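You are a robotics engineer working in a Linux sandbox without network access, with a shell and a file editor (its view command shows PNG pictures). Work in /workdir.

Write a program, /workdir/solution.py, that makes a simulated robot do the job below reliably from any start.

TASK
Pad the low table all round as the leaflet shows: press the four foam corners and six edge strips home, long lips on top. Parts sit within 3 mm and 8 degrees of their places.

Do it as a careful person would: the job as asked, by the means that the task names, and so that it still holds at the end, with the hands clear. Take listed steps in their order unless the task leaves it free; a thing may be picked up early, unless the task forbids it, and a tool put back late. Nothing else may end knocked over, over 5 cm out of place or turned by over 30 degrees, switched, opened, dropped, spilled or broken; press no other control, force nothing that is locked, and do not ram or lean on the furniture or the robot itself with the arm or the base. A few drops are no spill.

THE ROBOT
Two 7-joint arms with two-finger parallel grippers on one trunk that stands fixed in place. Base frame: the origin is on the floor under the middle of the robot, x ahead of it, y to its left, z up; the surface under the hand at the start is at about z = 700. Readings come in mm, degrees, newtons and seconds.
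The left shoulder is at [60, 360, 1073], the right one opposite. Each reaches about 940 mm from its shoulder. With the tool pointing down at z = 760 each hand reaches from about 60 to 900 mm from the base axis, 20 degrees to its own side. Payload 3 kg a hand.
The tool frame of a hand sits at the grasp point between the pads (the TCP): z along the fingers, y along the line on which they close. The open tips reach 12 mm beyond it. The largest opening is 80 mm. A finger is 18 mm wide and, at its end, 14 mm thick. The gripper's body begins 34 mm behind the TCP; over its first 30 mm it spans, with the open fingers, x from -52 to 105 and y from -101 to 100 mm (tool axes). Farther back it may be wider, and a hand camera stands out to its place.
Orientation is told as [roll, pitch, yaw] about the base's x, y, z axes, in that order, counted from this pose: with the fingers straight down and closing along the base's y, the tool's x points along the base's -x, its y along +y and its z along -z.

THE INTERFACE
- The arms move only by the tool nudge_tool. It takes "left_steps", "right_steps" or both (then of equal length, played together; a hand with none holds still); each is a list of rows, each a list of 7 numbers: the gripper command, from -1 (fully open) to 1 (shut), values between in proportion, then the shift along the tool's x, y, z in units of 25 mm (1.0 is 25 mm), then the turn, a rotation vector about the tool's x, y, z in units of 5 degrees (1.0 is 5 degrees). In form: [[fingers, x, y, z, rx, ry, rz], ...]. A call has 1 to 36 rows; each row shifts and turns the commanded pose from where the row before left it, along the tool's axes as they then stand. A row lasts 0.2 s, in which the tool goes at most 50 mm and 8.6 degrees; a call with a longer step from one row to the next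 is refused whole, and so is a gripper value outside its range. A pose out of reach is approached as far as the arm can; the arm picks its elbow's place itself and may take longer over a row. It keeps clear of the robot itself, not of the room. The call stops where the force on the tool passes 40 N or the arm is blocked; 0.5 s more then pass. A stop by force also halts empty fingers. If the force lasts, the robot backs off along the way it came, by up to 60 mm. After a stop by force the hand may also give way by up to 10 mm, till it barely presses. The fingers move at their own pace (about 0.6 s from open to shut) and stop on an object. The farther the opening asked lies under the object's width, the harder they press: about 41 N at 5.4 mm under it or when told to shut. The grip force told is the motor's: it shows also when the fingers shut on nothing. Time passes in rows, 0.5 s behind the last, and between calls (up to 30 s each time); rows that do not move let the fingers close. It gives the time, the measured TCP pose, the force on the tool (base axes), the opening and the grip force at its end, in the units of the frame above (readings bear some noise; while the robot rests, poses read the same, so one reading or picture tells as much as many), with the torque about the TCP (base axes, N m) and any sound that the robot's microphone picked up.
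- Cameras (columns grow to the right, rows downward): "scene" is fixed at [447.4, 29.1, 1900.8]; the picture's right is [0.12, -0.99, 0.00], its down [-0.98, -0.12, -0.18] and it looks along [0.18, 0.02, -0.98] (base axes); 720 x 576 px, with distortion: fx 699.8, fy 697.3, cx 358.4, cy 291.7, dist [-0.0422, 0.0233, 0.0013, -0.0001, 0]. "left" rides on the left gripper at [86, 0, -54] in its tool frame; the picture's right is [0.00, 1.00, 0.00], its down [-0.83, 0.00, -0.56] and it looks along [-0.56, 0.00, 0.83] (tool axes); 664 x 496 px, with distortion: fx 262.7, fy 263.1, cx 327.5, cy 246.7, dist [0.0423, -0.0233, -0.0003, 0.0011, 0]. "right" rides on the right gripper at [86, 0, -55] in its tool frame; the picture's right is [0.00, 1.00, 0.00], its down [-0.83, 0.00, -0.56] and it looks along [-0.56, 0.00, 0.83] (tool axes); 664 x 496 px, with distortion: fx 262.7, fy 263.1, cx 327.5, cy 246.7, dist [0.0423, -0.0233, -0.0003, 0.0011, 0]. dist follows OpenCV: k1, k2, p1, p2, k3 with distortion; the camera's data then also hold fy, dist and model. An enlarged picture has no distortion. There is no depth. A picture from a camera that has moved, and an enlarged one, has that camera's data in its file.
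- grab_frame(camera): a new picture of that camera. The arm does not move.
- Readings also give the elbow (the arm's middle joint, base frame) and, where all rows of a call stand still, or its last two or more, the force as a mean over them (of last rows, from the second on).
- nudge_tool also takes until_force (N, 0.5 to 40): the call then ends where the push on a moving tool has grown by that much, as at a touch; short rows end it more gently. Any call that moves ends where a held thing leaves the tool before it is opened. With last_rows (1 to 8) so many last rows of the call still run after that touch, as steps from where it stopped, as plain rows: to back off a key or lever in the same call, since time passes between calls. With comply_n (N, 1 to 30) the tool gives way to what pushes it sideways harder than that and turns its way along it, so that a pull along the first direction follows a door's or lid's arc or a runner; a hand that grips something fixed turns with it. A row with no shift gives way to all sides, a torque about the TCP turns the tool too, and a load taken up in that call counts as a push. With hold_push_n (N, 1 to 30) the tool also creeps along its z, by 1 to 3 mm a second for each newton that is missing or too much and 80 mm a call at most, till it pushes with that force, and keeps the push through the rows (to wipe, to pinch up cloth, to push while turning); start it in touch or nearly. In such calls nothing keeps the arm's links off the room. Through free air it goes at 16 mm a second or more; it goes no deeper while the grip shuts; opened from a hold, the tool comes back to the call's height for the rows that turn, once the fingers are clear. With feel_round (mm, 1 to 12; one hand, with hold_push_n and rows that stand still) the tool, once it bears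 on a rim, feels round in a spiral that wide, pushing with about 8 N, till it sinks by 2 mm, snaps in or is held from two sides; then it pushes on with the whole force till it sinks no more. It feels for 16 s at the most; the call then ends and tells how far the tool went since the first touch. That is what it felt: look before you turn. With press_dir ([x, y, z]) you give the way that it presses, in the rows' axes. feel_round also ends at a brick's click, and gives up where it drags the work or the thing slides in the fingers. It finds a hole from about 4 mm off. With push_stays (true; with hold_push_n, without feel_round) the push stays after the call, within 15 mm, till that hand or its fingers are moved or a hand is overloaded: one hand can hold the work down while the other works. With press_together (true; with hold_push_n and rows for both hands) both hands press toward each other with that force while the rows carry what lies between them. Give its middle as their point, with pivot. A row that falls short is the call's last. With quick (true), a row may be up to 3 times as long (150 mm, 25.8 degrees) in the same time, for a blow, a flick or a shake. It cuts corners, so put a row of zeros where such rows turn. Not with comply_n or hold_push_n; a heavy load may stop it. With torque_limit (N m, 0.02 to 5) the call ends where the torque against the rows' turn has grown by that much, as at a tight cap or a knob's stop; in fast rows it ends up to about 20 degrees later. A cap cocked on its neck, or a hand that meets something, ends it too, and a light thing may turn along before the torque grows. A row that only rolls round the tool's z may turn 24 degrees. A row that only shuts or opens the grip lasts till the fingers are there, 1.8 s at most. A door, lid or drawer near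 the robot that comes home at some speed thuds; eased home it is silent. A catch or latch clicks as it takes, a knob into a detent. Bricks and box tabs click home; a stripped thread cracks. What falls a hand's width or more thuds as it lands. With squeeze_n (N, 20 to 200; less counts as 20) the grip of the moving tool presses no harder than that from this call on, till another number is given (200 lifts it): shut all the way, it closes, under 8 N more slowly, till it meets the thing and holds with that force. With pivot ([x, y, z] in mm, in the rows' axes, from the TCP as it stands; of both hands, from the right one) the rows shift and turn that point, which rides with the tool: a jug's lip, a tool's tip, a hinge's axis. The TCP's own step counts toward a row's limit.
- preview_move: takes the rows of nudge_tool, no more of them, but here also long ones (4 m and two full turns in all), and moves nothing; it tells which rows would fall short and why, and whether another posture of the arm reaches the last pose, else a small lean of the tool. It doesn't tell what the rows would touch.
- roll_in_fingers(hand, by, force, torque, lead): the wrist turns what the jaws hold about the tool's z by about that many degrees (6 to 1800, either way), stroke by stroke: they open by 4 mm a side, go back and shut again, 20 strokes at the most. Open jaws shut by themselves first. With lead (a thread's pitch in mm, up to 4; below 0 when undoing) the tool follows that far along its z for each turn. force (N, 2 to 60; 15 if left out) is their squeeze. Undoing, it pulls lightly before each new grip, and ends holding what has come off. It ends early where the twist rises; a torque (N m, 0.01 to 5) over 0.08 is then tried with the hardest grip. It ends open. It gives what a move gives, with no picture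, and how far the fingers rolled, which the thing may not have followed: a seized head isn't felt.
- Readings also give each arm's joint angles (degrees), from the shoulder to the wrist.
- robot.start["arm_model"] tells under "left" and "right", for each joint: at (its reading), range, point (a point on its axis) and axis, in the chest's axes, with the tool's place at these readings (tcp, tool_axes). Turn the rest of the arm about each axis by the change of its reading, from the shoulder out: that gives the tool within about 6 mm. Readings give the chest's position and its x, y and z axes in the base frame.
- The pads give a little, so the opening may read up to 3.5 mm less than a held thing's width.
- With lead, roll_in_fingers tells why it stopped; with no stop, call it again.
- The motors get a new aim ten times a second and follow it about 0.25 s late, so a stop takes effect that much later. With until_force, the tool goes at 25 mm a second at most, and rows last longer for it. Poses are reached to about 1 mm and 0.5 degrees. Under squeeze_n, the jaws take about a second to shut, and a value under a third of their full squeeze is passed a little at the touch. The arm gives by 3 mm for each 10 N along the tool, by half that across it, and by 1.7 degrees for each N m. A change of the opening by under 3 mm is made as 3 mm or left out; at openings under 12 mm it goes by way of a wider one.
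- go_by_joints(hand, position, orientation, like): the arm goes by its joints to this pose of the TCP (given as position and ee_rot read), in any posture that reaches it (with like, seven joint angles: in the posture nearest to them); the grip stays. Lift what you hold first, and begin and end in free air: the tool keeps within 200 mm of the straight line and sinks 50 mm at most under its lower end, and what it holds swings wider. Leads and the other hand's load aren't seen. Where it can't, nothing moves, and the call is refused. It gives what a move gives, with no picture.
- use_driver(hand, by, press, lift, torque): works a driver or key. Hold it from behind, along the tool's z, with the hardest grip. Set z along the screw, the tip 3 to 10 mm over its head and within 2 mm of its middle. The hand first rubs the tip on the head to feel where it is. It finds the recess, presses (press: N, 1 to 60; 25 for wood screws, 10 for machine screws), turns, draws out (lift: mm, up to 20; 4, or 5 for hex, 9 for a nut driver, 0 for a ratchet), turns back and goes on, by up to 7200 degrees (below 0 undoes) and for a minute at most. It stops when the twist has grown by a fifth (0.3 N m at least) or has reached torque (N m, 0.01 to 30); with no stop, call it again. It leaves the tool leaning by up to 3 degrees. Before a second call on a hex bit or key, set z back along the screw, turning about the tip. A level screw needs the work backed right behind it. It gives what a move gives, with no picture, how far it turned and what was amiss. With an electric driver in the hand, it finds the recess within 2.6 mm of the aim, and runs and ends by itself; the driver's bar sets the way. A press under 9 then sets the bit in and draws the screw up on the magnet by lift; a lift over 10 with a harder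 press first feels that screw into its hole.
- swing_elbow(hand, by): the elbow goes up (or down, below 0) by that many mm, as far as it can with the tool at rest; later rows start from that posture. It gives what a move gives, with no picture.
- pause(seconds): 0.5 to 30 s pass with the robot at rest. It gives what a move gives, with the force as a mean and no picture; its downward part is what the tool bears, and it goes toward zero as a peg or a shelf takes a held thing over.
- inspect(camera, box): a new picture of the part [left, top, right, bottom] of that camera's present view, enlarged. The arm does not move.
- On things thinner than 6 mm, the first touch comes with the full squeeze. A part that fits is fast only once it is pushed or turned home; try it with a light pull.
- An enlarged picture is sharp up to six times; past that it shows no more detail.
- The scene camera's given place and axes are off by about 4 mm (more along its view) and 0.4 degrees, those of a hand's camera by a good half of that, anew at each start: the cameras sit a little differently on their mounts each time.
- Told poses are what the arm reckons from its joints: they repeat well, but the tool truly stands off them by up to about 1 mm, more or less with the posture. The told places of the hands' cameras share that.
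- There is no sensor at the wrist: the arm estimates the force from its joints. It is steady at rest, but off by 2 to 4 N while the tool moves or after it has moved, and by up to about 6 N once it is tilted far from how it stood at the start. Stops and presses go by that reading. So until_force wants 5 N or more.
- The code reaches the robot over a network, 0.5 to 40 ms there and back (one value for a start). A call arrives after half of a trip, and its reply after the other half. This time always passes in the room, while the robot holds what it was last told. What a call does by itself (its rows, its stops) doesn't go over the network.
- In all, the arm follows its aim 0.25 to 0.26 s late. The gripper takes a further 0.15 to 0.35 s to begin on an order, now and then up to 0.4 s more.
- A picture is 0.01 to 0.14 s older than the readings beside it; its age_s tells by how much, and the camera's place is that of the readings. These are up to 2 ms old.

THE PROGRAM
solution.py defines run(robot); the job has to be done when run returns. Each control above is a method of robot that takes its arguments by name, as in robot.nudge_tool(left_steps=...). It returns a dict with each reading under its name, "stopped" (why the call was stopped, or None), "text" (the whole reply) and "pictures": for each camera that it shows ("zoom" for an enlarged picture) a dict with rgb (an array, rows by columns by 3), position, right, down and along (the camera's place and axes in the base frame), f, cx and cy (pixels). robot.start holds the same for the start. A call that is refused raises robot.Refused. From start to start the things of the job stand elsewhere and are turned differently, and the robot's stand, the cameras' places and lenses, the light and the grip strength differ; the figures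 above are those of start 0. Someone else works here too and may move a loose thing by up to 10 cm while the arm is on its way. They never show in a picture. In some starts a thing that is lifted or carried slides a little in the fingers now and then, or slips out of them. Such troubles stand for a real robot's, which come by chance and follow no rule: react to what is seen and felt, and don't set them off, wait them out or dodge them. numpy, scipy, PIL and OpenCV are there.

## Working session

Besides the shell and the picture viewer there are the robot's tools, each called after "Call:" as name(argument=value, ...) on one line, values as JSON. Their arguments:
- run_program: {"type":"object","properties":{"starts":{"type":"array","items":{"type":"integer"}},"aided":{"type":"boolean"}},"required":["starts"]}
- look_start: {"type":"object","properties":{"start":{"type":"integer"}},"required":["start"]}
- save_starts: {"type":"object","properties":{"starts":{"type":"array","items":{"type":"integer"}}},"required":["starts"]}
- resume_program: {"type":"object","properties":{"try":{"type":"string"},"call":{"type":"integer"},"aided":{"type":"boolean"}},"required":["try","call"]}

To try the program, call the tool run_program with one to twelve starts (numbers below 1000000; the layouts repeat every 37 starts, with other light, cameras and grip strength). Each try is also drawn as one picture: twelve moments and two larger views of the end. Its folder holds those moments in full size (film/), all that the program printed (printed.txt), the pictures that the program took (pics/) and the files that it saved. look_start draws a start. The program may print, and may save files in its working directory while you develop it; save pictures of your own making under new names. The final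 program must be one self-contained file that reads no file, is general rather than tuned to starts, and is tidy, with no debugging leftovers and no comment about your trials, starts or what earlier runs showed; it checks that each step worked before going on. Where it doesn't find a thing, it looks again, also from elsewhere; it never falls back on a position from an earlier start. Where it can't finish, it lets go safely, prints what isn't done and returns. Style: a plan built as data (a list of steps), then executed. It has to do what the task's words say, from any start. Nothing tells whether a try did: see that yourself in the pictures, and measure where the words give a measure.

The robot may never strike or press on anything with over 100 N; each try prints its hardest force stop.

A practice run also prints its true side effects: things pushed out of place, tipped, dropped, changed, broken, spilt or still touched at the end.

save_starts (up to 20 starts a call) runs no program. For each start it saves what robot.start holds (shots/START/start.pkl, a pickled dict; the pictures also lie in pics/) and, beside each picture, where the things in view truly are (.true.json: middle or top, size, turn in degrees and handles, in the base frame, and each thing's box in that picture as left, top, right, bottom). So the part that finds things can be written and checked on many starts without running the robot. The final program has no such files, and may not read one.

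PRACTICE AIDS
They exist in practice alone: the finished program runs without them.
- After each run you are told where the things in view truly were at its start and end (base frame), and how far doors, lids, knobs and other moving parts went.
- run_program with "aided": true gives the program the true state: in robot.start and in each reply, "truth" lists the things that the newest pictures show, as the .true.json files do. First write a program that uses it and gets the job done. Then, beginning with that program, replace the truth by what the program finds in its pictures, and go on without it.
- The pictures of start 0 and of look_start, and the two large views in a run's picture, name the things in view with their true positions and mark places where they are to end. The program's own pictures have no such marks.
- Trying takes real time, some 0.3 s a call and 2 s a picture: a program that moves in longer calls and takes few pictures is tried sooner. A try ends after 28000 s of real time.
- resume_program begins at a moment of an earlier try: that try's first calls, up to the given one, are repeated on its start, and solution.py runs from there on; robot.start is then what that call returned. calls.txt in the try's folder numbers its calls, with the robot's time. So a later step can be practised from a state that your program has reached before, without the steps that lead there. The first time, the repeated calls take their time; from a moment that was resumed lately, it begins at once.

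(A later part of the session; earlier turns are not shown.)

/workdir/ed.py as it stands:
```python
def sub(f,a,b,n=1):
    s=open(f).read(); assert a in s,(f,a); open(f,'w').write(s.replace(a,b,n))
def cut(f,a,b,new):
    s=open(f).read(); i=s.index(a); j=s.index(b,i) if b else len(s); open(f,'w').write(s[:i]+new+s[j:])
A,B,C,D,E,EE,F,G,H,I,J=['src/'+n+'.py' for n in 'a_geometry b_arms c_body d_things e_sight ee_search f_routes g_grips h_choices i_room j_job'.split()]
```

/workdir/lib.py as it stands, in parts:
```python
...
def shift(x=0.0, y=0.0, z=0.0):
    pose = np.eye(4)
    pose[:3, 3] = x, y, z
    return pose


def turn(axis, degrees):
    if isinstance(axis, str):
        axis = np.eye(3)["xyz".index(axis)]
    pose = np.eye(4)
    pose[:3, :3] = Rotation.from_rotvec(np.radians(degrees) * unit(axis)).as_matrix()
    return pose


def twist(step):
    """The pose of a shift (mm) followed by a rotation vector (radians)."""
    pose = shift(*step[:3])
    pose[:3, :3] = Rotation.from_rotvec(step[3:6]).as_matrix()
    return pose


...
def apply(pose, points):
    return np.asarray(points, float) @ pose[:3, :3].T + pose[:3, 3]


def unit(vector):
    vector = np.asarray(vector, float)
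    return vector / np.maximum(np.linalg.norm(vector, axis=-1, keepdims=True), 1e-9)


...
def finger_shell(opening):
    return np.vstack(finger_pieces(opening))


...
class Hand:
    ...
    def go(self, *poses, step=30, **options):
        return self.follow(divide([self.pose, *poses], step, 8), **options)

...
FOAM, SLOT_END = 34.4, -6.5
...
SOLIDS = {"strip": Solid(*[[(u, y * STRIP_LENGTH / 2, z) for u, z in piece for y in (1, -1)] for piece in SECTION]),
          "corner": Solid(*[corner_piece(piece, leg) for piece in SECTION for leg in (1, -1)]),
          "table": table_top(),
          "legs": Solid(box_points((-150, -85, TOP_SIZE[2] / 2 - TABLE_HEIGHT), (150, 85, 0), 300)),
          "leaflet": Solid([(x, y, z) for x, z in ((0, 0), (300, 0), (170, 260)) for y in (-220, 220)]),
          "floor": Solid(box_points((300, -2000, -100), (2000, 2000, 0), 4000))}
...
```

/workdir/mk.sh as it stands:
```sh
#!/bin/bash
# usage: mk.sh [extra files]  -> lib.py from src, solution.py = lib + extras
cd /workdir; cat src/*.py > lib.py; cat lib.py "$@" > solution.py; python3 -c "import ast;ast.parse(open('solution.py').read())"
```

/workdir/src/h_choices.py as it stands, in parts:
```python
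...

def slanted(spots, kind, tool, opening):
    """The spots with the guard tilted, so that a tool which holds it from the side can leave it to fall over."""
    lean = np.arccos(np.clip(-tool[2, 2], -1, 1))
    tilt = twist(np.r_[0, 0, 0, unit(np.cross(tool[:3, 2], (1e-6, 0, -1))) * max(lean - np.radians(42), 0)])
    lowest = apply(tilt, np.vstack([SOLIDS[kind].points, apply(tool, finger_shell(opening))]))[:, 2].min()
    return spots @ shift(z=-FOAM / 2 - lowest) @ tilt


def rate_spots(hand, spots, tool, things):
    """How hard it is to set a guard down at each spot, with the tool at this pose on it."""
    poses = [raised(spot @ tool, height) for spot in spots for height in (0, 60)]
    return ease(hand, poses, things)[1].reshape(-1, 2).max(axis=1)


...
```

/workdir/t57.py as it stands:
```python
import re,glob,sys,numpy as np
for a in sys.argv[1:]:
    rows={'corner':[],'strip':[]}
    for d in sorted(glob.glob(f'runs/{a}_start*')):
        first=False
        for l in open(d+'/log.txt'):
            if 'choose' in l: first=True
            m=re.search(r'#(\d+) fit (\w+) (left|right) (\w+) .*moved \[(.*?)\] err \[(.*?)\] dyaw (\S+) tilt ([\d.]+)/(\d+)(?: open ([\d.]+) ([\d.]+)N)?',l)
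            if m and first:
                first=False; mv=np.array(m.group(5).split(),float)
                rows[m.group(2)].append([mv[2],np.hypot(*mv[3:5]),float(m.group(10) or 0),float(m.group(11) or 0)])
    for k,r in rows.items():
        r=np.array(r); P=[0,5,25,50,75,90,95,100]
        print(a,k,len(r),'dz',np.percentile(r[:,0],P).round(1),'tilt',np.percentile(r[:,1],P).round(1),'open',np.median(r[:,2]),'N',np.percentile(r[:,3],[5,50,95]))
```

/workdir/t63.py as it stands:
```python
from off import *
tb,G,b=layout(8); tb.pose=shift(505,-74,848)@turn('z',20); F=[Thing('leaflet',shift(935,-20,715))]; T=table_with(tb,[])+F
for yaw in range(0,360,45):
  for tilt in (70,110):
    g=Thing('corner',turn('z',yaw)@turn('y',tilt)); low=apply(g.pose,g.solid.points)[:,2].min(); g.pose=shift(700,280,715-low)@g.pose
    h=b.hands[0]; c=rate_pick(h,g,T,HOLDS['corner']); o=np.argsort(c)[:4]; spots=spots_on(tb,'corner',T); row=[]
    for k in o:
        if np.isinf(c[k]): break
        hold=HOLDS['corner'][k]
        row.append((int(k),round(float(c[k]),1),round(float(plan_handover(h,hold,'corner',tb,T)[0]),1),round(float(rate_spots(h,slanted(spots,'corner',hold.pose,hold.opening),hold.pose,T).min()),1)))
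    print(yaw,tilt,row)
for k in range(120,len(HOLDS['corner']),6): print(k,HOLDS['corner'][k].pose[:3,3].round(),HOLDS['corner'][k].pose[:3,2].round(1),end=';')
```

```bash
cd /workdir && pkill -f t62.py; python3 - <<'E'
from ed import *
cut(H,'def slanted(','def rate_spots(','''def slanted(spots, kind, tool, opening):
    """The spots with a guard that is held from the side tilted so far that it falls flat when it is let go."""
    face = turn("x", 180 * (kind == "corner" and 0.1 < tool[2, 2] < 0.7))
    fingers = (face @ tool)[:3, 2]
    lean = np.arccos(np.clip(-fingers[2], -1, 1))
    tilt = twist(np.r_[0, 0, 0, unit(np.cross(fingers, (1e-6, 0, -1))) * max(lean - np.radians(34), 0)]) @ face
    lowest = apply(tilt, np.vstack([SOLIDS[kind].points, apply(tool, finger_shell(opening))]))[:, 2].min()
    return spots @ shift(z=-FOAM / 2 - lowest) @ tilt


''')
E
./mk.sh hook.py; sed -i 's/^for k in range(120.*//; s/range(0,360,45)/range(0,360,90)/' t63.py; python3 t63.py;  (timeout 2500 python3 t62.py 91 12 2 30 > /tmp/o1 2>&1 &) ; (timeout 2500 python3 t62.py 4 3 20 17 5 33 36 > /tmp/o2 2>&1 &); cp -r src src_048
```

```text
0 70 [(127, 1.0, inf, 0.0), (182, 1.0, inf, 0.0), (183, 1.0, inf, 0.0), (177, 1.0, 1.9, 0.0)]
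0 110 [(127, 1.0, inf, 0.0), (177, 1.0, 1.9, 0.0), (182, 1.0, inf, 0.0), (132, 1.0, inf, 0.0)]
90 70 [(189, 1.0, inf, 0.0), (188, 1.0, inf, 0.0), (183, 1.0, inf, 0.0), (182, 1.0, inf, 0.0)]
90 110 [(188, 1.0, inf, 0.0), (182, 1.0, inf, 0.0), (138, 1.0, inf, 0.0), (132, 1.0, inf, 0.0)]
180 70 [(120, 1.0, 1.9, 0.0), (194, 1.0, inf, 0.0), (189, 1.0, inf, 0.0), (139, 1.0, inf, 0.0)]
180 110 [(120, 1.0, 1.9, 0.0), (194, 1.0, inf, 0.0), (183, 1.0, inf, 0.0), (188, 1.0, inf, 0.0)]
270 70 [(189, 1.0, inf, 0.0), (183, 1.0, inf, 0.0), (139, 1.0, inf, 0.0), (133, 1.0, inf, 0.0)]
270 110 [(189, 1.0, inf, 0.0), (188, 1.0, inf, 0.0), (183, 1.0, inf, 0.0), (182, 1.0, inf, 0.0)]
```

Call:
run_program(starts=[12,8,27,24,10,2,26,31,16,25,30,3], aided=true)

```text
start 12: the program ran to its end; ended at 1552 s after 1104 calls; force stops 1, the hardest at 40 N; side effects: none; picture: runs/048_start12/film.png
truly, at the start (base frame, mm): low table middle [605.0, 126.0, 787.0], turned -9.0 degrees; foam corner piece middle [568.0, 405.0, 732.0], turned 41.0 degrees; foam corner piece middle [567.0, -156.0, 732.0], turned 44.0 degrees; foam corner piece middle [567.0, -254.0, 732.0], turned 47.0 degrees; foam corner piece middle [566.0, 499.0, 732.0], turned 50.0 degrees; foam edge strip middle [661.0, 465.0, 732.0], turned -88.0 degrees; foam edge strip middle [661.0, -205.0, 732.0], turned -93.0 degrees; foam edge strip middle [733.0, 465.0, 732.0], turned -91.0 degrees; foam edge strip middle [733.0, -205.0, 732.0], turned -88.0 degrees; foam edge strip middle [805.0, 465.0, 732.0], turned -93.0 degrees; foam edge strip middle [805.0, -205.0, 732.0], turned -91.0 degrees
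truly, at the end (base frame, mm): low table middle [598.0, 117.0, 786.0], turned -9.0 degrees; foam corner piece middle [789.0, 191.0, 872.0], turned 126.0 degrees; foam corner piece middle [755.0, -25.0, 853.0], turned 36.0 degrees; foam corner piece middle [399.0, 32.0, 835.0], turned -54.0 degrees; foam corner piece middle [434.0, 248.0, 854.0], turned -144.0 degrees; foam edge strip middle [781.0, 81.0, 863.0], turned 81.0 degrees; foam edge strip middle [645.0, -17.0, 847.0], turned -9.0 degrees; foam edge strip middle [543.0, 240.0, 860.0], turned 171.0 degrees; foam edge strip middle [506.0, 5.0, 840.0], turned -9.0 degrees; foam edge strip middle [682.0, 218.0, 867.0], turned 171.0 degrees; foam edge strip middle [407.0, 142.0, 844.0], turned -99.0 degrees; spray bottle trigger middle [784.0, -631.0, 925.0], turned to -0.0 degrees (shut 0.0, open 20.0); spare corner guard middle [559.0, -489.0, 719.0], turned -134.0 degrees; guard tray middle [605.0, -545.0, 717.0], turned -90.0 degrees; spray bottle middle [790.0, -595.0, 835.0], turned 80.0 degrees; sponge middle [522.0, -385.0, 716.0]
truly, parts that move: spray bottle trigger turns from 0 (shut) to 20 (open) degrees: -0 at the start, -0 to -0 on the way, -0 at the end
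press on one strip of the second long side: the strip has slid in the fingers
press on the other strip of the second long side: the strip is not in the fingers
press on the other strip of the second long side: the strip is not in the fingers
press on the other strip of the second long side: the strip is not in the fingers

start 8: the program ran to its end; ended at 933 s after 712 calls; force stops 0; side effects: none; picture: runs/048_start8/film.png
truly, at the start (base frame, mm): low table middle [607.0, -32.0, 787.0], turned 94.0 degrees; foam corner piece middle [618.0, 255.0, 732.0], turned 41.0 degrees; foam corner piece middle [617.0, -306.0, 732.0], turned 44.0 degrees; foam corner piece middle [617.0, -404.0, 732.0], turned 47.0 degrees; foam corner piece middle [616.0, 349.0, 732.0], turned 50.0 degrees; foam edge strip middle [711.0, 315.0, 732.0], turned -88.0 degrees; foam edge strip middle [711.0, -355.0, 732.0], turned -93.0 degrees; foam edge strip middle [783.0, 315.0, 732.0], turned -91.0 degrees; foam edge strip middle [783.0, -355.0, 732.0], turned -88.0 degrees; foam edge strip middle [855.0, 315.0, 732.0], turned -93.0 degrees; foam edge strip middle [855.0, -355.0, 732.0], turned -91.0 degrees; sponge middle [572.0, -535.0, 716.0]
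truly, at the end (base frame, mm): low table middle [611.0, -34.0, 788.0], turned 94.0 degrees; foam corner piece middle [707.0, 154.0, 855.0], turned 139.0 degrees; foam corner piece middle [734.0, -205.0, 855.0], turned 49.0 degrees; foam corner piece middle [515.0, -222.0, 855.0], turned -41.0 degrees; foam corner piece middle [488.0, 138.0, 855.0], turned -131.0 degrees; foam edge strip middle [497.0, -113.0, 855.0], turned -86.0 degrees; foam edge strip middle [625.0, -223.0, 855.0], turned 4.0 degrees; foam edge strip middle [487.0, 28.0, 855.0], turned -86.0 degrees; foam edge strip middle [735.0, -95.0, 855.0], turned 94.0 degrees; foam edge strip middle [597.0, 156.0, 855.0], turned -176.0 degrees; foam edge strip middle [725.0, 45.0, 855.0], turned 94.0 degrees; sponge middle [572.0, -535.0, 716.0]; spare corner guard middle [609.0, -639.0, 719.0], turned -134.0 degrees; guard tray middle [655.0, -695.0, 717.0], turned -90.0 degrees
truly, parts that move: spray bottle trigger turns from 0 (shut) to 20 (open) degrees: -0 at the start, -0 to -0 on the way, -0 at the end

start 27: the program ran to its end; ended at 1255 s after 930 calls; force stops 0; side effects: none; picture: runs/048_start27/film.png
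truly, at the start (base frame, mm): low table middle [626.0, 193.0, 780.0], turned -5.0 degrees; foam corner piece middle [618.0, 405.0, 732.0], turned 41.0 degrees; foam corner piece middle [617.0, -156.0, 732.0], turned 44.0 degrees; foam corner piece middle [617.0, -254.0, 732.0], turned 47.0 degrees; foam corner piece middle [616.0, 499.0, 732.0], turned 50.0 degrees; foam edge strip middle [711.0, 465.0, 732.0], turned -88.0 degrees; foam edge strip middle [711.0, -205.0, 732.0], turned -93.0 degrees; foam edge strip middle [783.0, 465.0, 732.0], turned -91.0 degrees; foam edge strip middle [783.0, -205.0, 732.0], turned -88.0 degrees; foam edge strip middle [855.0, 465.0, 732.0], turned -93.0 degrees; foam edge strip middle [855.0, -205.0, 732.0], turned -91.0 degrees; sponge middle [572.0, -385.0, 716.0]
truly, at the end (base frame, mm): low table middle [623.0, 193.0, 780.0], turned -6.0 degrees; foam corner piece middle [809.0, 285.0, 857.0], turned 129.0 degrees; foam corner piece middle [430.0, 101.0, 837.0], turned -51.0 degrees; foam corner piece middle [788.0, 66.0, 857.0], turned 39.0 degrees; foam corner piece middle [451.0, 320.0, 837.0], turned -141.0 degrees; foam edge strip middle [808.0, 175.0, 858.0], turned 84.0 degrees; foam edge strip middle [678.0, 67.0, 851.0], turned -6.0 degrees; foam edge strip middle [701.0, 305.0, 851.0], turned 174.0 degrees; foam edge strip middle [538.0, 81.0, 843.0], turned -6.0 degrees; foam edge strip middle [561.0, 319.0, 843.0], turned 174.0 degrees; foam edge strip middle [431.0, 211.0, 837.0], turned -96.0 degrees; spray bottle trigger middle [834.0, -631.0, 925.0], turned to -0.0 degrees (shut 0.0, open 20.0); spare corner guard middle [609.0, -489.0, 719.0], turned -134.0 degrees; sponge middle [572.0, -385.0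, 716.0]; guard tray middle [655.0, -545.0, 717.0], turned -90.0 degrees; spare corner guard middle [702.0, -603.0, 719.0], turned 44.0 degrees
truly, parts that move: spray bottle trigger turns from 0 (shut) to 20 (open) degrees: -0 at the start, -0 to -0 on the way, -0 at the end
press on one strip of the first long side: the strip is not where it was
press on the other corner of the second long side: the corner has slid in the fingers
press on the other corner of the second long side: the corner is not in the fingers

start 24: the program ran to its end; ended at 1361 s after 955 calls; force stops 0; side effects: none; picture: runs/048_start24/film.png
truly, at the start (base frame, mm): low table middle [652.0, 20.0, 788.0], turned -168.0 degrees; foam corner piece middle [618.0, 255.0, 732.0], turned 41.0 degrees; foam corner piece middle [617.0, -306.0, 732.0], turned 44.0 degrees; foam corner piece middle [617.0, -404.0, 732.0], turned 47.0 degrees; foam corner piece middle [616.0, 349.0, 732.0], turned 50.0 degrees; foam edge strip middle [711.0, 315.0, 732.0], turned -88.0 degrees; foam edge strip middle [711.0, -355.0, 732.0], turned -93.0 degrees; foam edge strip middle [783.0, 315.0, 732.0], turned -91.0 degrees; foam edge strip middle [783.0, -355.0, 732.0], turned -88.0 degrees; foam edge strip middle [855.0, 315.0, 732.0], turned -93.0 degrees; foam edge strip middle [855.0, -355.0, 732.0], turned -91.0 degrees; sponge middle [572.0, -535.0, 716.0]
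truly, at the end (base frame, mm): low table middle [650.0, 20.0, 788.0], turned -168.0 degrees; foam corner piece middle [802.0, 166.0, 855.0], turned 147.0 degrees; foam corner piece middle [498.0, -126.0, 855.0], turned -33.0 degrees; foam corner piece middle [849.0, -48.0, 855.0], turned 57.0 degrees; foam corner piece middle [450.0, 89.0, 855.0], turned -123.0 degrees; foam edge strip middle [555.0, 122.0, 855.0], turned -168.0 degrees; foam edge strip middle [744.0, -81.0, 855.0], turned 12.0 degrees; foam edge strip middle [835.0, 61.0, 855.0], turned 102.0 degrees; foam edge strip middle [607.0, -111.0, 855.0], turned 12.0 degrees; foam edge strip middle [693.0, 152.0, 855.0], turned -168.0 degrees; foam edge strip middle [464.0, -21.0, 855.0], turned -78.0 degrees; sponge middle [572.0, -535.0, 716.0]; spare corner guard middle [609.0, -639.0, 719.0], turned -134.0 degrees; spray bottle trigger middle [834.0, -781.0, 925.0], turned to -0.0 degrees (shut 0.0, open 20.0); guard tray middle [655.0, -695.0, 717.0], turned -90.0 degrees
truly, parts that move: spray bottle trigger turns from 0 (shut) to 20 (open) degrees: -0 at the start, -0 to -0 on the way, -0 at the end
the strip of one short side: the strip is not in the fingers
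press on the strip of one short side: the strip has come off the edge

start 10: the program ran to its end; ended at 2317 s after 1513 calls; force stops 0; side effects: none; picture: runs/048_start10/film.png
truly, at the start (base frame, mm): low table middle [650.0, 153.0, 780.0], turned -8.0 degrees; foam corner piece middle [668.0, 455.0, 732.0], turned 41.0 degrees; foam corner piece middle [667.0, -106.0, 732.0], turned 44.0 degrees; foam corner piece middle [667.0, -204.0, 732.0], turned 47.0 degrees; foam corner piece middle [666.0, 549.0, 732.0], turned 50.0 degrees; foam edge strip middle [761.0, 515.0, 732.0], turned -88.0 degrees; foam edge strip middle [761.0, -155.0, 732.0], turned -93.0 degrees; foam edge strip middle [833.0, 515.0, 732.0], turned -91.0 degrees; foam edge strip middle [833.0, -155.0, 732.0], turned -88.0 degrees; foam edge strip middle [905.0, 514.0, 732.0], turned -93.0 degrees; foam edge strip middle [905.0, -155.0, 732.0], turned -91.0 degrees
truly, at the end (base frame, mm): low table middle [561.0, -76.0, 780.0], turned -17.0 degrees; foam corner piece middle [762.0, -24.0, 857.0], turned 118.0 degrees; foam corner piece middle [696.0, -233.0, 857.0], turned 28.0 degrees; foam corner piece middle [353.0, -126.0, 837.0], turned -62.0 degrees; foam corner piece middle [418.0, 83.0, 837.0], turned -152.0 degrees; foam edge strip middle [660.0, 18.0, 851.0], turned 163.0 degrees; foam edge strip middle [589.0, -210.0, 851.0], turned -17.0 degrees; foam edge strip middle [831.0, 515.0, 732.0], turned -92.0 degrees; foam edge strip middle [455.0, -168.0, 843.0], turned -17.0 degrees; foam edge strip middle [376.0, -19.0, 837.0], turned -107.0 degrees; foam edge strip middle [738.0, -132.0, 858.0], turned 73.0 degrees; spray bottle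 trigger middle [884.0, -581.0, 925.0], turned to -0.0 degrees (shut 0.0, open 20.0); spare corner guard middle [659.0, -439.0, 719.0], turned -134.0 degrees; guard tray middle [705.0, -495.0, 717.0], turned -90.0 degrees; sponge middle [622.0, -335.0, 716.0]; spare corner guard middle [752.0, -553.0, 719.0], turned 44.0 degrees
truly, parts that move: spray bottle trigger turns from 0 (shut) to 20 (open) degrees: -0 at the start, -0 to -0 on the way, -0 at the end
one strip of the second long side: the strip has tipped in the fingers
press on one strip of the second long side: the strip has slid in the fingers
press on one strip of the second long side: the strip is not in the fingers
press on one strip of the second long side: the strip is not in the fingers
press on one strip of the second long side: the strip is not where it was
press on one strip of the second long side: the strip is not in the fingers
press on one strip of the second long side: stopped in row 11 (left hand): the held thing left the tool; the commanded pose is now the measured one
press on the other strip of the second long side: no strip can be brought there
press on the other strip of the second long side: no strip can be brought there
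press on the other strip of the second long side: no strip can be brought there
press on the other strip of the second long side: no strip can be brought there
press on the other strip of the second long side: no strip can be brought there
press on the other strip of the second long side: no strip can be brought there
press on the other strip of the second long side: no strip can be brought there
Not done: press on the other strip of the second long side; put the table back; look the padding over; take the hands away

start 2: the program ran to its end; ended at 1078 s after 786 calls; force stops 0; side effects: none; picture: runs/048_start2/film.png
truly, at the start (base frame, mm): low table middle [678.0, 41.0, 788.0], turned 91.0 degrees; foam corner piece middle [568.0, 305.0, 732.0], turned 41.0 degrees; foam corner piece middle [567.0, -256.0, 732.0], turned 44.0 degrees; foam corner piece middle [567.0, -354.0, 732.0], turned 47.0 degrees; foam corner piece middle [566.0, 399.0, 732.0], turned 50.0 degrees; foam edge strip middle [661.0, 365.0, 732.0], turned -88.0 degrees; foam edge strip middle [661.0, -305.0, 732.0], turned -93.0 degrees; foam edge strip middle [733.0, 365.0, 732.0], turned -91.0 degrees; foam edge strip middle [733.0, -305.0, 732.0], turned -88.0 degrees; foam edge strip middle [805.0, 365.0, 732.0], turned -93.0 degrees; foam edge strip middle [805.0, -305.0, 732.0], turned -91.0 degrees
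truly, at the end (base frame, mm): low table middle [681.0, 40.0, 788.0], turned 91.0 degrees; foam corner piece middle [786.0, 223.0, 855.0], turned 136.0 degrees; foam corner piece middle [795.0, -138.0, 855.0], turned 46.0 degrees; foam corner piece middle [576.0, -143.0, 855.0], turned -44.0 degrees; foam corner piece middle [566.0, 217.0, 855.0], turned -134.0 degrees; foam edge strip middle [676.0, 229.0, 855.0], turned -179.0 degrees; foam edge strip middle [686.0, -150.0, 855.0], turned 1.0 degrees; foam edge strip middle [802.0, -28.0, 855.0], turned 91.0 degrees; foam edge strip middle [559.0, 107.0, 855.0], turned -89.0 degrees; foam edge strip middle [798.0, 113.0, 855.0], turned 91.0 degrees; foam edge strip middle [563.0, -34.0, 855.0], turned -89.0 degrees; spray bottle trigger middle [784.0, -731.0, 925.0], turned to -0.0 degrees (shut 0.0, open 20.0); sponge middle [522.0, -485.0, 716.0]; spare corner guard middle [559.0, -589.0, 719.0], turned -134.0 degrees; guard tray middle [605.0, -645.0, 717.0], turned -90.0 degrees; spray bottle middle [790.0, -695.0, 835.0], turned 80.0 degrees
truly, parts that move: spray bottle trigger turns from 0 (shut) to 20 (open) degrees: -0 at the start, -0 to -0 on the way, -0 at the end

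start 26: the program ran to its end; ended at 1419 s after 1049 calls; force stops 2, the hardest at 40 N; side effects: none; picture: runs/048_start26/film.png
truly, at the start (base frame, mm): low table middle [532.0, 159.0, 780.0], turned -179.0 degrees; foam corner piece middle [568.0, 355.0, 732.0], turned 41.0 degrees; foam corner piece middle [567.0, -206.0, 732.0], turned 44.0 degrees; foam corner piece middle [567.0, -304.0, 732.0], turned 47.0 degrees; foam corner piece middle [566.0, 449.0, 732.0], turned 50.0 degrees; foam edge strip middle [661.0, 415.0, 732.0], turned -88.0 degrees; foam edge strip middle [661.0, -255.0, 732.0], turned -93.0 degrees; foam edge strip middle [733.0, 415.0, 732.0], turned -91.0 degrees; foam edge strip middle [733.0, -255.0, 732.0], turned -88.0 degrees; foam edge strip middle [805.0, 415.0, 732.0], turned -93.0 degrees; foam edge strip middle [805.0, -255.0, 732.0], turned -91.0 degrees; sponge middle [522.0, -435.0, 716.0]
truly, at the end (base frame, mm): low table middle [530.0, 160.0, 780.0], turned -178.0 degrees; foam corner piece middle [702.0, 278.0, 857.0], turned 137.0 degrees; foam corner piece middle [711.0, 58.0, 857.0], turned 48.0 degrees; foam corner piece middle [351.0, 43.0, 837.0], turned -43.0 degrees; foam corner piece middle [342.0, 262.0, 837.0], turned -132.0 degrees; foam edge strip middle [716.0, 168.0, 858.0], turned 92.0 degrees; foam edge strip middle [602.0, 44.0, 851.0], turned 2.0 degrees; foam edge strip middle [645.0, 55.0, 732.0], turned 178.0 degrees; foam edge strip middle [461.0, 38.0, 843.0], turned 2.0 degrees; foam edge strip middle [451.0, 277.0, 843.0], turned -178.0 degrees; foam edge strip middle [337.0, 152.0, 837.0], turned -88.0 degrees; spray bottle trigger middle [783.0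, -681.0, 925.0], turned to -0.0 degrees (shut 0.0, open 20.0); spare corner guard middle [559.0, -539.0, 719.0], turned -134.0 degrees; sponge middle [522.0, -435.0, 716.0]; guard tray middle [605.0, -595.0, 717.0], turned -90.0 degrees; spray bottle middle [790.0, -645.0, 835.0], turned 80.0 degrees
truly, parts that move: spray bottle trigger turns from 0 (shut) to 20 (open) degrees: -0 at the start, -0 to -0 on the way, -0 at the end
press on one strip of the second long side: the strip is not in the fingers
look the padding over: not seen in place: one strip of the second long side
look the padding over: not seen in place: one strip of the second long side
look the padding over: not seen in place: one strip of the second long side
look the padding over: not seen in place: one strip of the second long side
look the padding over: not seen in place: one strip of the second long side
look the padding over: not seen in place: one strip of the second long side
look the padding over: not seen in place: one strip of the second long side
Not done: look the padding over; take the hands away

start 31: the program ran to its end; ended at 1427 s after 1162 calls; force stops 0; side effects: none; picture: runs/048_start31/film.png
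truly, at the start (base frame, mm): low table middle [655.0, 149.0, 788.0], turned -168.0 degrees; foam corner piece middle [618.0, 405.0, 732.0], turned 41.0 degrees; foam corner piece middle [617.0, -156.0, 732.0], turned 44.0 degrees; foam corner piece middle [617.0, -254.0, 732.0], turned 47.0 degrees; foam corner piece middle [616.0, 499.0, 732.0], turned 50.0 degrees; foam edge strip middle [711.0, 465.0, 732.0], turned -88.0 degrees; foam edge strip middle [711.0, -205.0, 732.0], turned -93.0 degrees; foam edge strip middle [783.0, 465.0, 732.0], turned -91.0 degrees; foam edge strip middle [783.0, -205.0, 732.0], turned -88.0 degrees; foam edge strip middle [855.0, 465.0, 732.0], turned -93.0 degrees; foam edge strip middle [855.0, -205.0, 732.0], turned -91.0 degrees
truly, at the end (base frame, mm): low table middle [556.0, 101.0, 780.0], turned -144.0 degrees; foam corner piece middle [763.0, 116.0, 857.0], turned 81.0 degrees; foam corner piece middle [343.0, 82.0, 837.0], turned -99.0 degrees; foam corner piece middle [472.0, -96.0, 837.0], turned -9.0 degrees; foam corner piece middle [629.0, 302.0, 857.0], turned 170.0 degrees; foam edge strip middle [711.0, 465.0, 732.0], turned -88.0 degrees; foam edge strip middle [567.0, -39.0, 843.0], turned 36.0 degrees; foam edge strip middle [694.0, 206.0, 732.0], turned 127.0 degrees; foam edge strip middle [783.0, -205.0, 732.0], turned -88.0 degrees; foam edge strip middle [552.0, 97.0, 870.0], turned 125.0 degrees; foam edge strip middle [680.0, 44.0, 851.0], turned 36.0 degrees; spray bottle trigger middle [834.0, -631.0, 925.0], turned to -0.0 degrees (shut 0.0, open 20.0); spare corner guard middle [609.0, -489.0, 719.0], turned -134.0 degrees; sponge middle [572.0, -385.0, 716.0]; guard tray middle [655.0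, -545.0, 717.0], turned -90.0 degrees; spare corner guard middle [702.0, -603.0, 719.0], turned 44.0 degrees
truly, parts that move: spray bottle trigger turns from 0 (shut) to 20 (open) degrees: -0 at the start, -0 to -0 on the way, -0 at the end
press on the other corner of the second long side: the corner is not where it was
press on the strip of one short side: the strip is not in the fingers
the strip of one short side: the table has moved
the strip of one short side: the table has moved
press on the strip of one short side: the strip does not go onto the edge
the strip of one short side: the table has moved
the strip of one short side: the table has moved
the strip of one short side: the table has moved
press on the strip of one short side: the strip does not go onto the edge
the strip of one short side: the table has moved
the strip of one short side: the table has moved
the strip of one short side: the table has moved
press on the strip of one short side: the strip does not go onto the edge
the strip of one short side: the table has moved
the strip of one short side: the table has moved
the strip of one short side: the table has moved
press on the strip of one short side: the strip does not go onto the edge
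the strip of one short side: the table has moved
the strip of one short side: the table has moved
the strip of one short side: the table has moved
press on the strip of one short side: the strip does not go onto the edge
the strip of one short side: the table has moved
the strip of one short side: the table has moved
press on the strip of one short side: the strip has slid in the fingers
Not done: press on the strip of one short side; press on the strip of the other short side; press on one strip of the second long side; press on the other strip of the second long side; put the table back; look the padding over; take the hands away

start 16: the program ran to its end; ended at 1126 s after 858 calls; force stops 0; side effects: none; picture: runs/048_start16/film.png
truly, at the start (base frame, mm): low table middle [560.0, 87.0, 780.0], turned -16.0 degrees; foam corner piece middle [568.0, 355.0, 732.0], turned 41.0 degrees; foam corner piece middle [567.0, -206.0, 732.0], turned 44.0 degrees; foam corner piece middle [567.0, -304.0, 732.0], turned 47.0 degrees; foam corner piece middle [566.0, 449.0, 732.0], turned 50.0 degrees; foam edge strip middle [661.0, 415.0, 732.0], turned -88.0 degrees; foam edge strip middle [661.0, -255.0, 732.0], turned -93.0 degrees; foam edge strip middle [733.0, 415.0, 732.0], turned -91.0 degrees; foam edge strip middle [733.0, -255.0, 732.0], turned -88.0 degrees; foam edge strip middle [805.0, 415.0, 732.0], turned -93.0 degrees; foam edge strip middle [805.0, -255.0, 732.0], turned -91.0 degrees
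truly, at the end (base frame, mm): low table middle [549.0, 85.0, 787.0], turned -41.0 degrees; foam corner piece middle [478.0, 284.0, 854.0], turned -176.0 degrees; foam corner piece middle [607.0, -118.0, 853.0], turned 4.0 degrees; foam corner piece middle [335.0, 119.0, 835.0], turned -86.0 degrees; foam corner piece middle [749.0, 48.0, 872.0], turned 94.0 degrees; foam edge strip middle [399.0, 208.0, 844.0], turned -131.0 degrees; foam edge strip middle [518.0, -53.0, 847.0], turned -41.0 degrees; foam edge strip middle [673.0, 127.0, 868.0], turned 139.0 degrees; foam edge strip middle [411.0, 39.0, 840.0], turned -41.0 degrees; foam edge strip middle [567.0, 220.0, 861.0], turned 139.0 degrees; foam edge strip middle [685.0, -41.0, 863.0], turned 49.0 degrees; spray bottle trigger middle [783.0, -681.0, 925.0], turned to -0.0 degrees (shut 0.0, open 20.0); spare corner guard middle [559.0, -539.0, 719.0], turned -134.0 degrees; sponge middle [522.0, -435.0, 716.0]; guard tray middle [605.0, -595.0, 717.0], turned -90.0 degrees; spray bottle middle [790.0, -645.0, 835.0], turned 80.0 degrees
truly, parts that move: spray bottle trigger turns from 0 (shut) to 20 (open) degrees: -0 at the start, -0 to -0 on the way, -0 at the end
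press on the other strip of the second long side: stopped in row 4 (left hand): the held thing left the tool; the commanded pose is now the measured one

start 25: the program ran to its end; ended at 1485 s after 1032 calls; force stops 0; side effects: none; picture: runs/048_start25/film.png
truly, at the start (base frame, mm): low table middle [661.0, 76.0, 788.0], turned 150.0 degrees; foam corner piece middle [618.0, 355.0, 732.0], turned 41.0 degrees; foam corner piece middle [617.0, -206.0, 732.0], turned 44.0 degrees; foam corner piece middle [617.0, -304.0, 732.0], turned 47.0 degrees; foam corner piece middle [616.0, 449.0, 732.0], turned 50.0 degrees; foam edge strip middle [711.0, 415.0, 732.0], turned -88.0 degrees; foam edge strip middle [711.0, -255.0, 732.0], turned -93.0 degrees; foam edge strip middle [783.0, 415.0, 732.0], turned -91.0 degrees; foam edge strip middle [783.0, -255.0, 732.0], turned -88.0 degrees; foam edge strip middle [855.0, 415.0, 732.0], turned -93.0 degrees; foam edge strip middle [855.0, -255.0, 732.0], turned -91.0 degrees
truly, at the end (base frame, mm): low table middle [666.0, 77.0, 788.0], turned 150.0 degrees; foam corner piece middle [877.0, 81.0, 855.0], turned 105.0 degrees; foam corner piece middle [766.0, -108.0, 855.0], turned 15.0 degrees; foam corner piece middle [566.0, 263.0, 855.0], turned -165.0 degrees; foam corner piece middle [455.0, 73.0, 855.0], turned -75.0 degrees; foam edge strip middle [502.0, 173.0, 855.0], turned -120.0 degrees; foam edge strip middle [667.0, -61.0, 855.0], turned -30.0 degrees; foam edge strip middle [787.0, 145.0, 855.0], turned 150.0 degrees; foam edge strip middle [545.0, 10.0, 855.0], turned -30.0 degrees; foam edge strip middle [665.0, 216.0, 855.0], turned 150.0 degrees; foam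 edge strip middle [830.0, -18.0, 855.0], turned 60.0 degrees; spare corner guard middle [609.0, -539.0, 719.0], turned -134.0 degrees; sponge middle [572.0, -435.0, 716.0]; guard tray middle [655.0, -595.0, 717.0], turned -90.0 degrees; spare corner guard middle [702.0, -653.0, 719.0], turned 44.0 degrees; spray bottle middle [840.0, -645.0, 835.0], turned 80.0 degrees
truly, parts that move: spray bottle trigger turns from 0 (shut) to 20 (open) degrees: -0 at the start, -0 to -0 on the way, -0 at the end
press on the other corner of the first long side: the corner is not where it was
one corner of the second long side: stopped in row 4 (right hand): the held thing left the tool; the commanded pose is now the measured one
press on one corner of the second long side: the corner has come off the edge
press on one corner of the second long side: stopped in row 8 (left hand): the held thing left the tool; the commanded pose is now the measured one

start 30: the program ran to its end; ended at 805 s after 528 calls; force stops 0; side effects: low guard3 on the floor; picture: runs/048_start30/film.png
truly, at the start (base frame, mm): low table middle [669.0, 262.0, 788.0], turned -179.0 degrees; foam corner piece middle [618.0, 455.0, 732.0], turned 41.0 degrees; foam corner piece middle [617.0, -106.0, 732.0], turned 44.0 degrees; foam corner piece middle [617.0, -204.0, 732.0], turned 47.0 degrees; foam corner piece middle [616.0, 549.0, 732.0], turned 50.0 degrees; foam edge strip middle [711.0, 515.0, 732.0], turned -88.0 degrees; foam edge strip middle [711.0, -155.0, 732.0], turned -93.0 degrees; foam edge strip middle [783.0, 515.0, 732.0], turned -91.0 degrees; foam edge strip middle [783.0, -155.0, 732.0], turned -88.0 degrees; foam edge strip middle [855.0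, 515.0, 732.0], turned -93.0 degrees; foam edge strip middle [855.0, -155.0, 732.0], turned -91.0 degrees
truly, at the end (base frame, mm): low table middle [545.0, 145.0, 780.0], turned -167.0 degrees; foam corner piece middle [692.0, 291.0, 857.0], turned 148.0 degrees; foam corner piece middle [389.0, -2.0, 837.0], turned -32.0 degrees; foam corner piece middle [741.0, 77.0, 857.0], turned 58.0 degrees; foam edge strip middle [711.0, 515.0, 732.0], turned -88.0 degrees; foam edge strip middle [636.0, 43.0, 851.0], turned 13.0 degrees; foam edge strip middle [783.0, 515.0, 732.0], turned -91.0 degrees; foam edge strip middle [751.0, -155.0, 732.0], turned -88.0 degrees; foam edge strip middle [855.0, 515.0, 732.0], turned -93.0 degrees; foam edge strip middle [498.0, 13.0, 843.0], turned 13.0 degrees; spray bottle trigger middle [834.0, -581.0, 925.0], turned to -0.0 degrees (shut 0.0, open 20.0); spare corner guard middle [609.0, -439.0, 719.0], turned -134.0 degrees; guard tray middle [655.0, -495.0, 717.0], turned -90.0 degrees; spare corner guard middle [702.0, -553.0, 719.0], turned 44.0 degrees; sponge middle [572.0, -335.0, 716.0]; spray bottle middle [840.0, -545.0, 835.0], turned 80.0 degrees
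truly, parts that move: spray bottle trigger turns from 0 (shut) to 20 (open) degrees: -0 at the start, -0 to -0 on the way, -0 at the end
press on the other strip of the first long side: stopped in row 3 (right hand): the held thing left the tool; the commanded pose is now the measured one
the other corner of the second long side: stopped in row 5 (left hand): the held thing left the tool; the commanded pose is now the measured one
press on the other corner of the second long side: the corner has come off the edge
press on the other corner of the second long side: no corner can be brought there
press on the other corner of the second long side: no corner can be brought there
press on the other corner of the second long side: no corner can be brought there
press on the other corner of the second long side: no corner can be brought there
press on the other corner of the second long side: no corner can be brought there
press on the other corner of the second long side: no corner can be brought there
Not done: press on the other corner of the second long side; press on the strip of one short side; press on the strip of the other short side; press on one strip of the second long side; press on the other strip of the second long side; put the table back; look the padding over; take the hands away

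start 3: the program ran to its end; ended at 1308 s after 926 calls; force stops 0; side effects: none; picture: runs/048_start3/film.png
truly, at the start (base frame, mm): low table middle [652.0, 85.0, 780.0], turned -175.0 degrees; foam corner piece middle [668.0, 305.0, 732.0], turned 41.0 degrees; foam corner piece middle [667.0, -256.0, 732.0], turned 44.0 degrees; foam corner piece middle [667.0, -354.0, 732.0], turned 47.0 degrees; foam corner piece middle [666.0, 399.0, 732.0], turned 50.0 degrees; foam edge strip middle [761.0, 365.0, 732.0], turned -88.0 degrees; foam edge strip middle [761.0, -305.0, 732.0], turned -93.0 degrees; foam edge strip middle [833.0, 365.0, 732.0], turned -91.0 degrees; foam edge strip middle [833.0, -305.0, 732.0], turned -88.0 degrees; foam edge strip middle [905.0, 364.0, 732.0], turned -93.0 degrees; foam edge strip middle [905.0, -305.0, 732.0], turned -91.0 degrees
truly, at the end (base frame, mm): low table middle [652.0, 85.0, 780.0], turned -175.0 degrees; foam corner piece middle [460.0, 177.0, 837.0], turned -130.0 degrees; foam corner piece middle [838.0, -9.0, 857.0], turned 50.0 degrees; foam corner piece middle [480.0, -41.0, 837.0], turned -40.0 degrees; foam corner piece middle [818.0, 210.0, 857.0], turned 140.0 degrees; foam edge strip middle [568.0, 197.0, 843.0], turned -175.0 degrees; foam edge strip middle [460.0, 67.0, 837.0], turned -85.0 degrees; foam edge strip middle [838.0, 101.0, 858.0], turned 95.0 degrees; foam edge strip middle [730.0, -28.0, 851.0], turned 5.0 degrees; foam edge strip middle [708.0, 209.0, 851.0], turned -175.0 degrees; foam edge strip middle [590.0, -41.0, 843.0], turned 5.0 degrees; sponge middle [622.0, -485.0, 716.0]; spare corner guard middle [659.0, -589.0, 719.0], turned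 -134.0 degrees; guard tray middle [705.0, -645.0, 717.0], turned -90.0 degrees
truly, parts that move: spray bottle trigger turns from 0 (shut) to 20 (open) degrees: -0 at the start, -0 to -0 on the way, -0 at the end
press on one strip of the first long side: the strip is not where it was
press on the strip of one short side: the strip has come off the edge
```

```bash
cd /workdir; cat /tmp/o1 /tmp/o2 | grep -c . ; cat /tmp/o1 /tmp/o2 | grep FAIL; python3 t55.py 048 | cut -c1-220; python3 t57.py 048; python3 t58.py 048 | cut -c1-150
```

```text
54
3 strip [964.0, -21.0] [-341.0, 226.0] 0.1 [] ['FAIL'] 15
048_start10 44 (p14s setdown) | (p19s carry) | (p19s carry) | p27s after r3 +80s | p32s after r6 +76s | p37s carry r3 +3s | p39s carry r11 +5s
048_start12 37 (p12c setdown) | p25s carry r1 +1s
048_start16 28 p26s carry r4 +5s
048_start2 22 
048_start24 27 p14s lineup2 r1 +30s
048_start25 30 p10c lineup1 r4 +24s | p12c carry r8 +20s | (p19c setdown) | (p23s carry)
048_start26 25 p18s after r3 +72s
048_start27 24 p14c carry r10 +13s
048_start3 27 (p14s push)
048_start30 14 p8s carry r3 +6s | p14c lineup1 r5 +26s
048_start31 30 (p14s push)
048_start8 20 (p12c after)
048 corner 53 dz [-3.4 -1.8 -0.7  0.2  0.8  1.4  1.5  2.1] tilt [0.3 0.7 1.8 3.  3.7 4.4 4.9 7.5] open 48.1 N [ 6.62  8.8  10.3 ]
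048 strip 97 dz [-3.3 -2.3 -1.8 -1.3 -0.6 -0.1  0.3  3.7] tilt [ 0.4  0.8  1.4  2.2  3.8  6.2  8.2 10.6] open 25.0 N [ 8.28  9.5  12.8 ]
048_start10 485 g 96  s ok 0.87 [ 0.9 2.4 -0.9] 2.8/89 25.7 12.2N touch ['9'] [('e', 173)]
048_start10 517 g 101  s ok 0.99 [-1.7 -1.8 -1.6] 4.0/91 25.4 11.5N touch ['10'] [('e', 93), ('e', 173)]
048_start10 560 g 329 HO s ok 0.55 [-6.3 1.2 -3.4] 5.9/93 20.5 2.2N touch ['10'] [('e', 93), ('e', 90)]
048_start10 864 g 10  s ok 0.94 [-0.6 -1.5 4.1] 2.7/95 32.3 15.2N touch ['9'] [('e', 90)]
048_start10 1024 g 328 HO s ok 0.95 [ 2.3 0.6 -3.5] 4.5/99 25.7 10.8N touch ['11'] [('e', 93)]
048_start10 1228 g 328 HO s ok 0.99 [ 1.7 -0. -2.7] 2.8/93 26.1 9.9N touch ['11'] [('e', 88)]
048_start10 1364 g 359 HO s ok 0.54 [ 0.1 5.4 -2.1] 7.6/85 24.1 17.3N touch ['12'] [('e', 90)]
048_start12 378 g 7  c ok 0.92 [-2.7 -1.9 -2. ] 4.4/88 47.8 8.2N touch ['11'] [('c', 88)]
048_start12 673 g 10  s ok 0.94 [-1. -0.2 2.5] 5.4/111 30.5 17.1N touch ['7'] [('e', 175)]
048_start12 792 g 328 HO s ok 0.97 [ 0.3 -0.7 -0. ] 59.5/99 22.5 10.5N touch [] the strip is not in the fingers
048_start12 905 g 360 HO s ok 0.94 [-0.3 2.9 -0.9] 3.8/95 21.8 9.7N touch ['9'] [('e', 174)]
048_start12 971 g 299 HO s ok 0.97 [-1.1 -0.8 0.6] 3.7/90 25.0 7.7N touch ['9'] [('e', 90)]
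048_start16 529 g 9  s ok 0.92 [ 3.4 -0.5 1.8] 8.6/88 25.4 8.9N touch ['8'] [('c', 84), ('e', 90), ('e', 87)]
048_start16 635 g 10  s ok 1.00 [-1.7 0.3 1.6] 4.7/89 24.6 7.4N touch ['9'] [('c', 84), ('e', 85), ('e', 87)]
048_start16 668 g 8  s ok 0.93 [ 0.1 1.2 -0.5] 7.1/89 25.7 8.2N touch ['11'] [('c', 84), ('e', 85), ('e', 87)]
048_start2 604 g 8  s ok 0.94 [0.8 0.3 1.1] 5.6/99 25.1 10.8N touch ['10'] [('c', 85), ('e', 84), ('e', 96), ('e', 84)]
048_start24 568 g 10  s ok 0.95 [ 1.5 -0.3 1. ] 2.8/100 25.0 7.8N touch ['8'] [('e', 93)]
048_start24 815 g 386 HO s ok 0.84 [ 1.6 -5.3 -5.7] 2.4/86 22.7 12.0N touch ['13'] [('e', 93)]
048_start25 449 g 135 HO c ok 0.94 [-0.6 -4.1 1. ] 3.5/94 46.0 9.1N touch ['9'] [('c', 92)]
048_start25 605 g 99 HO c ok 0.79 [-4.9 1.2 0. ] 3.1/87 46.2 12.3N touch ['9'] [('c', 87)]
048_start26 783 g 328 HO s ok 1.00 [ 0.7 1.1 -3.4] 3.0/100 25.4 9.8N touch ['12'] [('e', 93)]
048_start27 498 g 10  c ok 0.92 [1.5 2.1 1.2] 8.8/99 64.7 17.6N touch ['8'] [('c', 92)]
048_start3 671 g 10  s ok 0.92 [0.2 0.9 0.6] 3.8/93 25.5 9.4N touch ['9'] [('e', 90)]
048_start3 783 g 388 HO s ok 1.00 [ 0.2 -5.9 -4. ] 2.8/88 23.1 11.1N touch ['12'] [('e', 93)]
048_start31 648 g 10  s ok 0.98 [-0.9 -0.3 1.1] 1.5/89 35.5 22.8N touch ['9'] [('e', 87)]
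048_start31 686 g 10  s ok 0.95 [ 0.3 0.4 -0.6] 1.8/86 25.9 8.2N touch ['11'] [('e', 87)]
048_start31 756 g 12  s ok 0.99 [-0.4 0.2 -1.2] 3.1/80 25.9 8.2N touch ['9'] [('e', 87)]
048_start31 798 g 10  s ok 0.95 [ 0. 1.1 -0.8] 2.6/88 25.9 8.4N touch ['10'] [('e', 87)]
048_start31 878 g 2  s ok 0.99 [-0.2 -0.3 0.8] 3.5/85 33.7 22.9N touch ['9'] [('e', 87)]
048_start31 973 g 4  s ok 0.96 [-0.7 -0.4 0.1] 2.7/93 33.7 23.1N touch ['9'] [('e', 87)]
048_start31 1074 g 12  s ok 0.99 [-0.6 0.2 1.6] 3.4/84 34.8 22.8N touch ['9'] [('e', 87)]
048_start31 1153 g 10  s ok 0.98 [-0.2 -1. 1. ] 6.0/83 34.4 22.4N touch ['9'] ?
```

```bash
cd /workdir; wc -l src/*; cat mk.sh; cat br.sh; ls runs | tail -30
```

```text
    78 src/a_geometry.py
   136 src/b_arms.py
   155 src/c_body.py
   115 src/d_things.py
   237 src/e_sight.py
    70 src/ee_search.py
    99 src/f_routes.py
   182 src/g_grips.py
   295 src/h_choices.py
    94 src/i_room.py
   690 src/j_job.py
  2151 total
#!/bin/bash
# usage: mk.sh [extra files]  -> lib.py from src, solution.py = lib + extras
cd /workdir; cat src/*.py > lib.py; cat lib.py "$@" > solution.py; python3 -c "import ast;ast.parse(open('solution.py').read())"
#!/bin/bash
# brief log of a run: br.sh dir
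grep -v " fit \| park \|rest_on_top\| both \|TROUBLE in [^p]\|heard: snap" $1/log.txt | sed 's/  */ /g;s/the commanded pose.*\(\[[^]]*\] \[[^]]*\] \[[^]]*\]\)$/\1/;s/the force on the tool changed by as much as was asked/touch/;s/ of the / /' | cut -c1-${W:-230}
041_start10
041_start12
041_start16
041_start17
041_start2
041_start24
041_start25
041_start27
041_start30
041_start31
041_start32
041_start8
042_start12
043_start12
044_start8
045_start24
046_start24
047_start24
048_start10
048_start12
048_start16
048_start2
048_start24
048_start25
048_start26
048_start27
048_start3
048_start30
048_start31
048_start8
```

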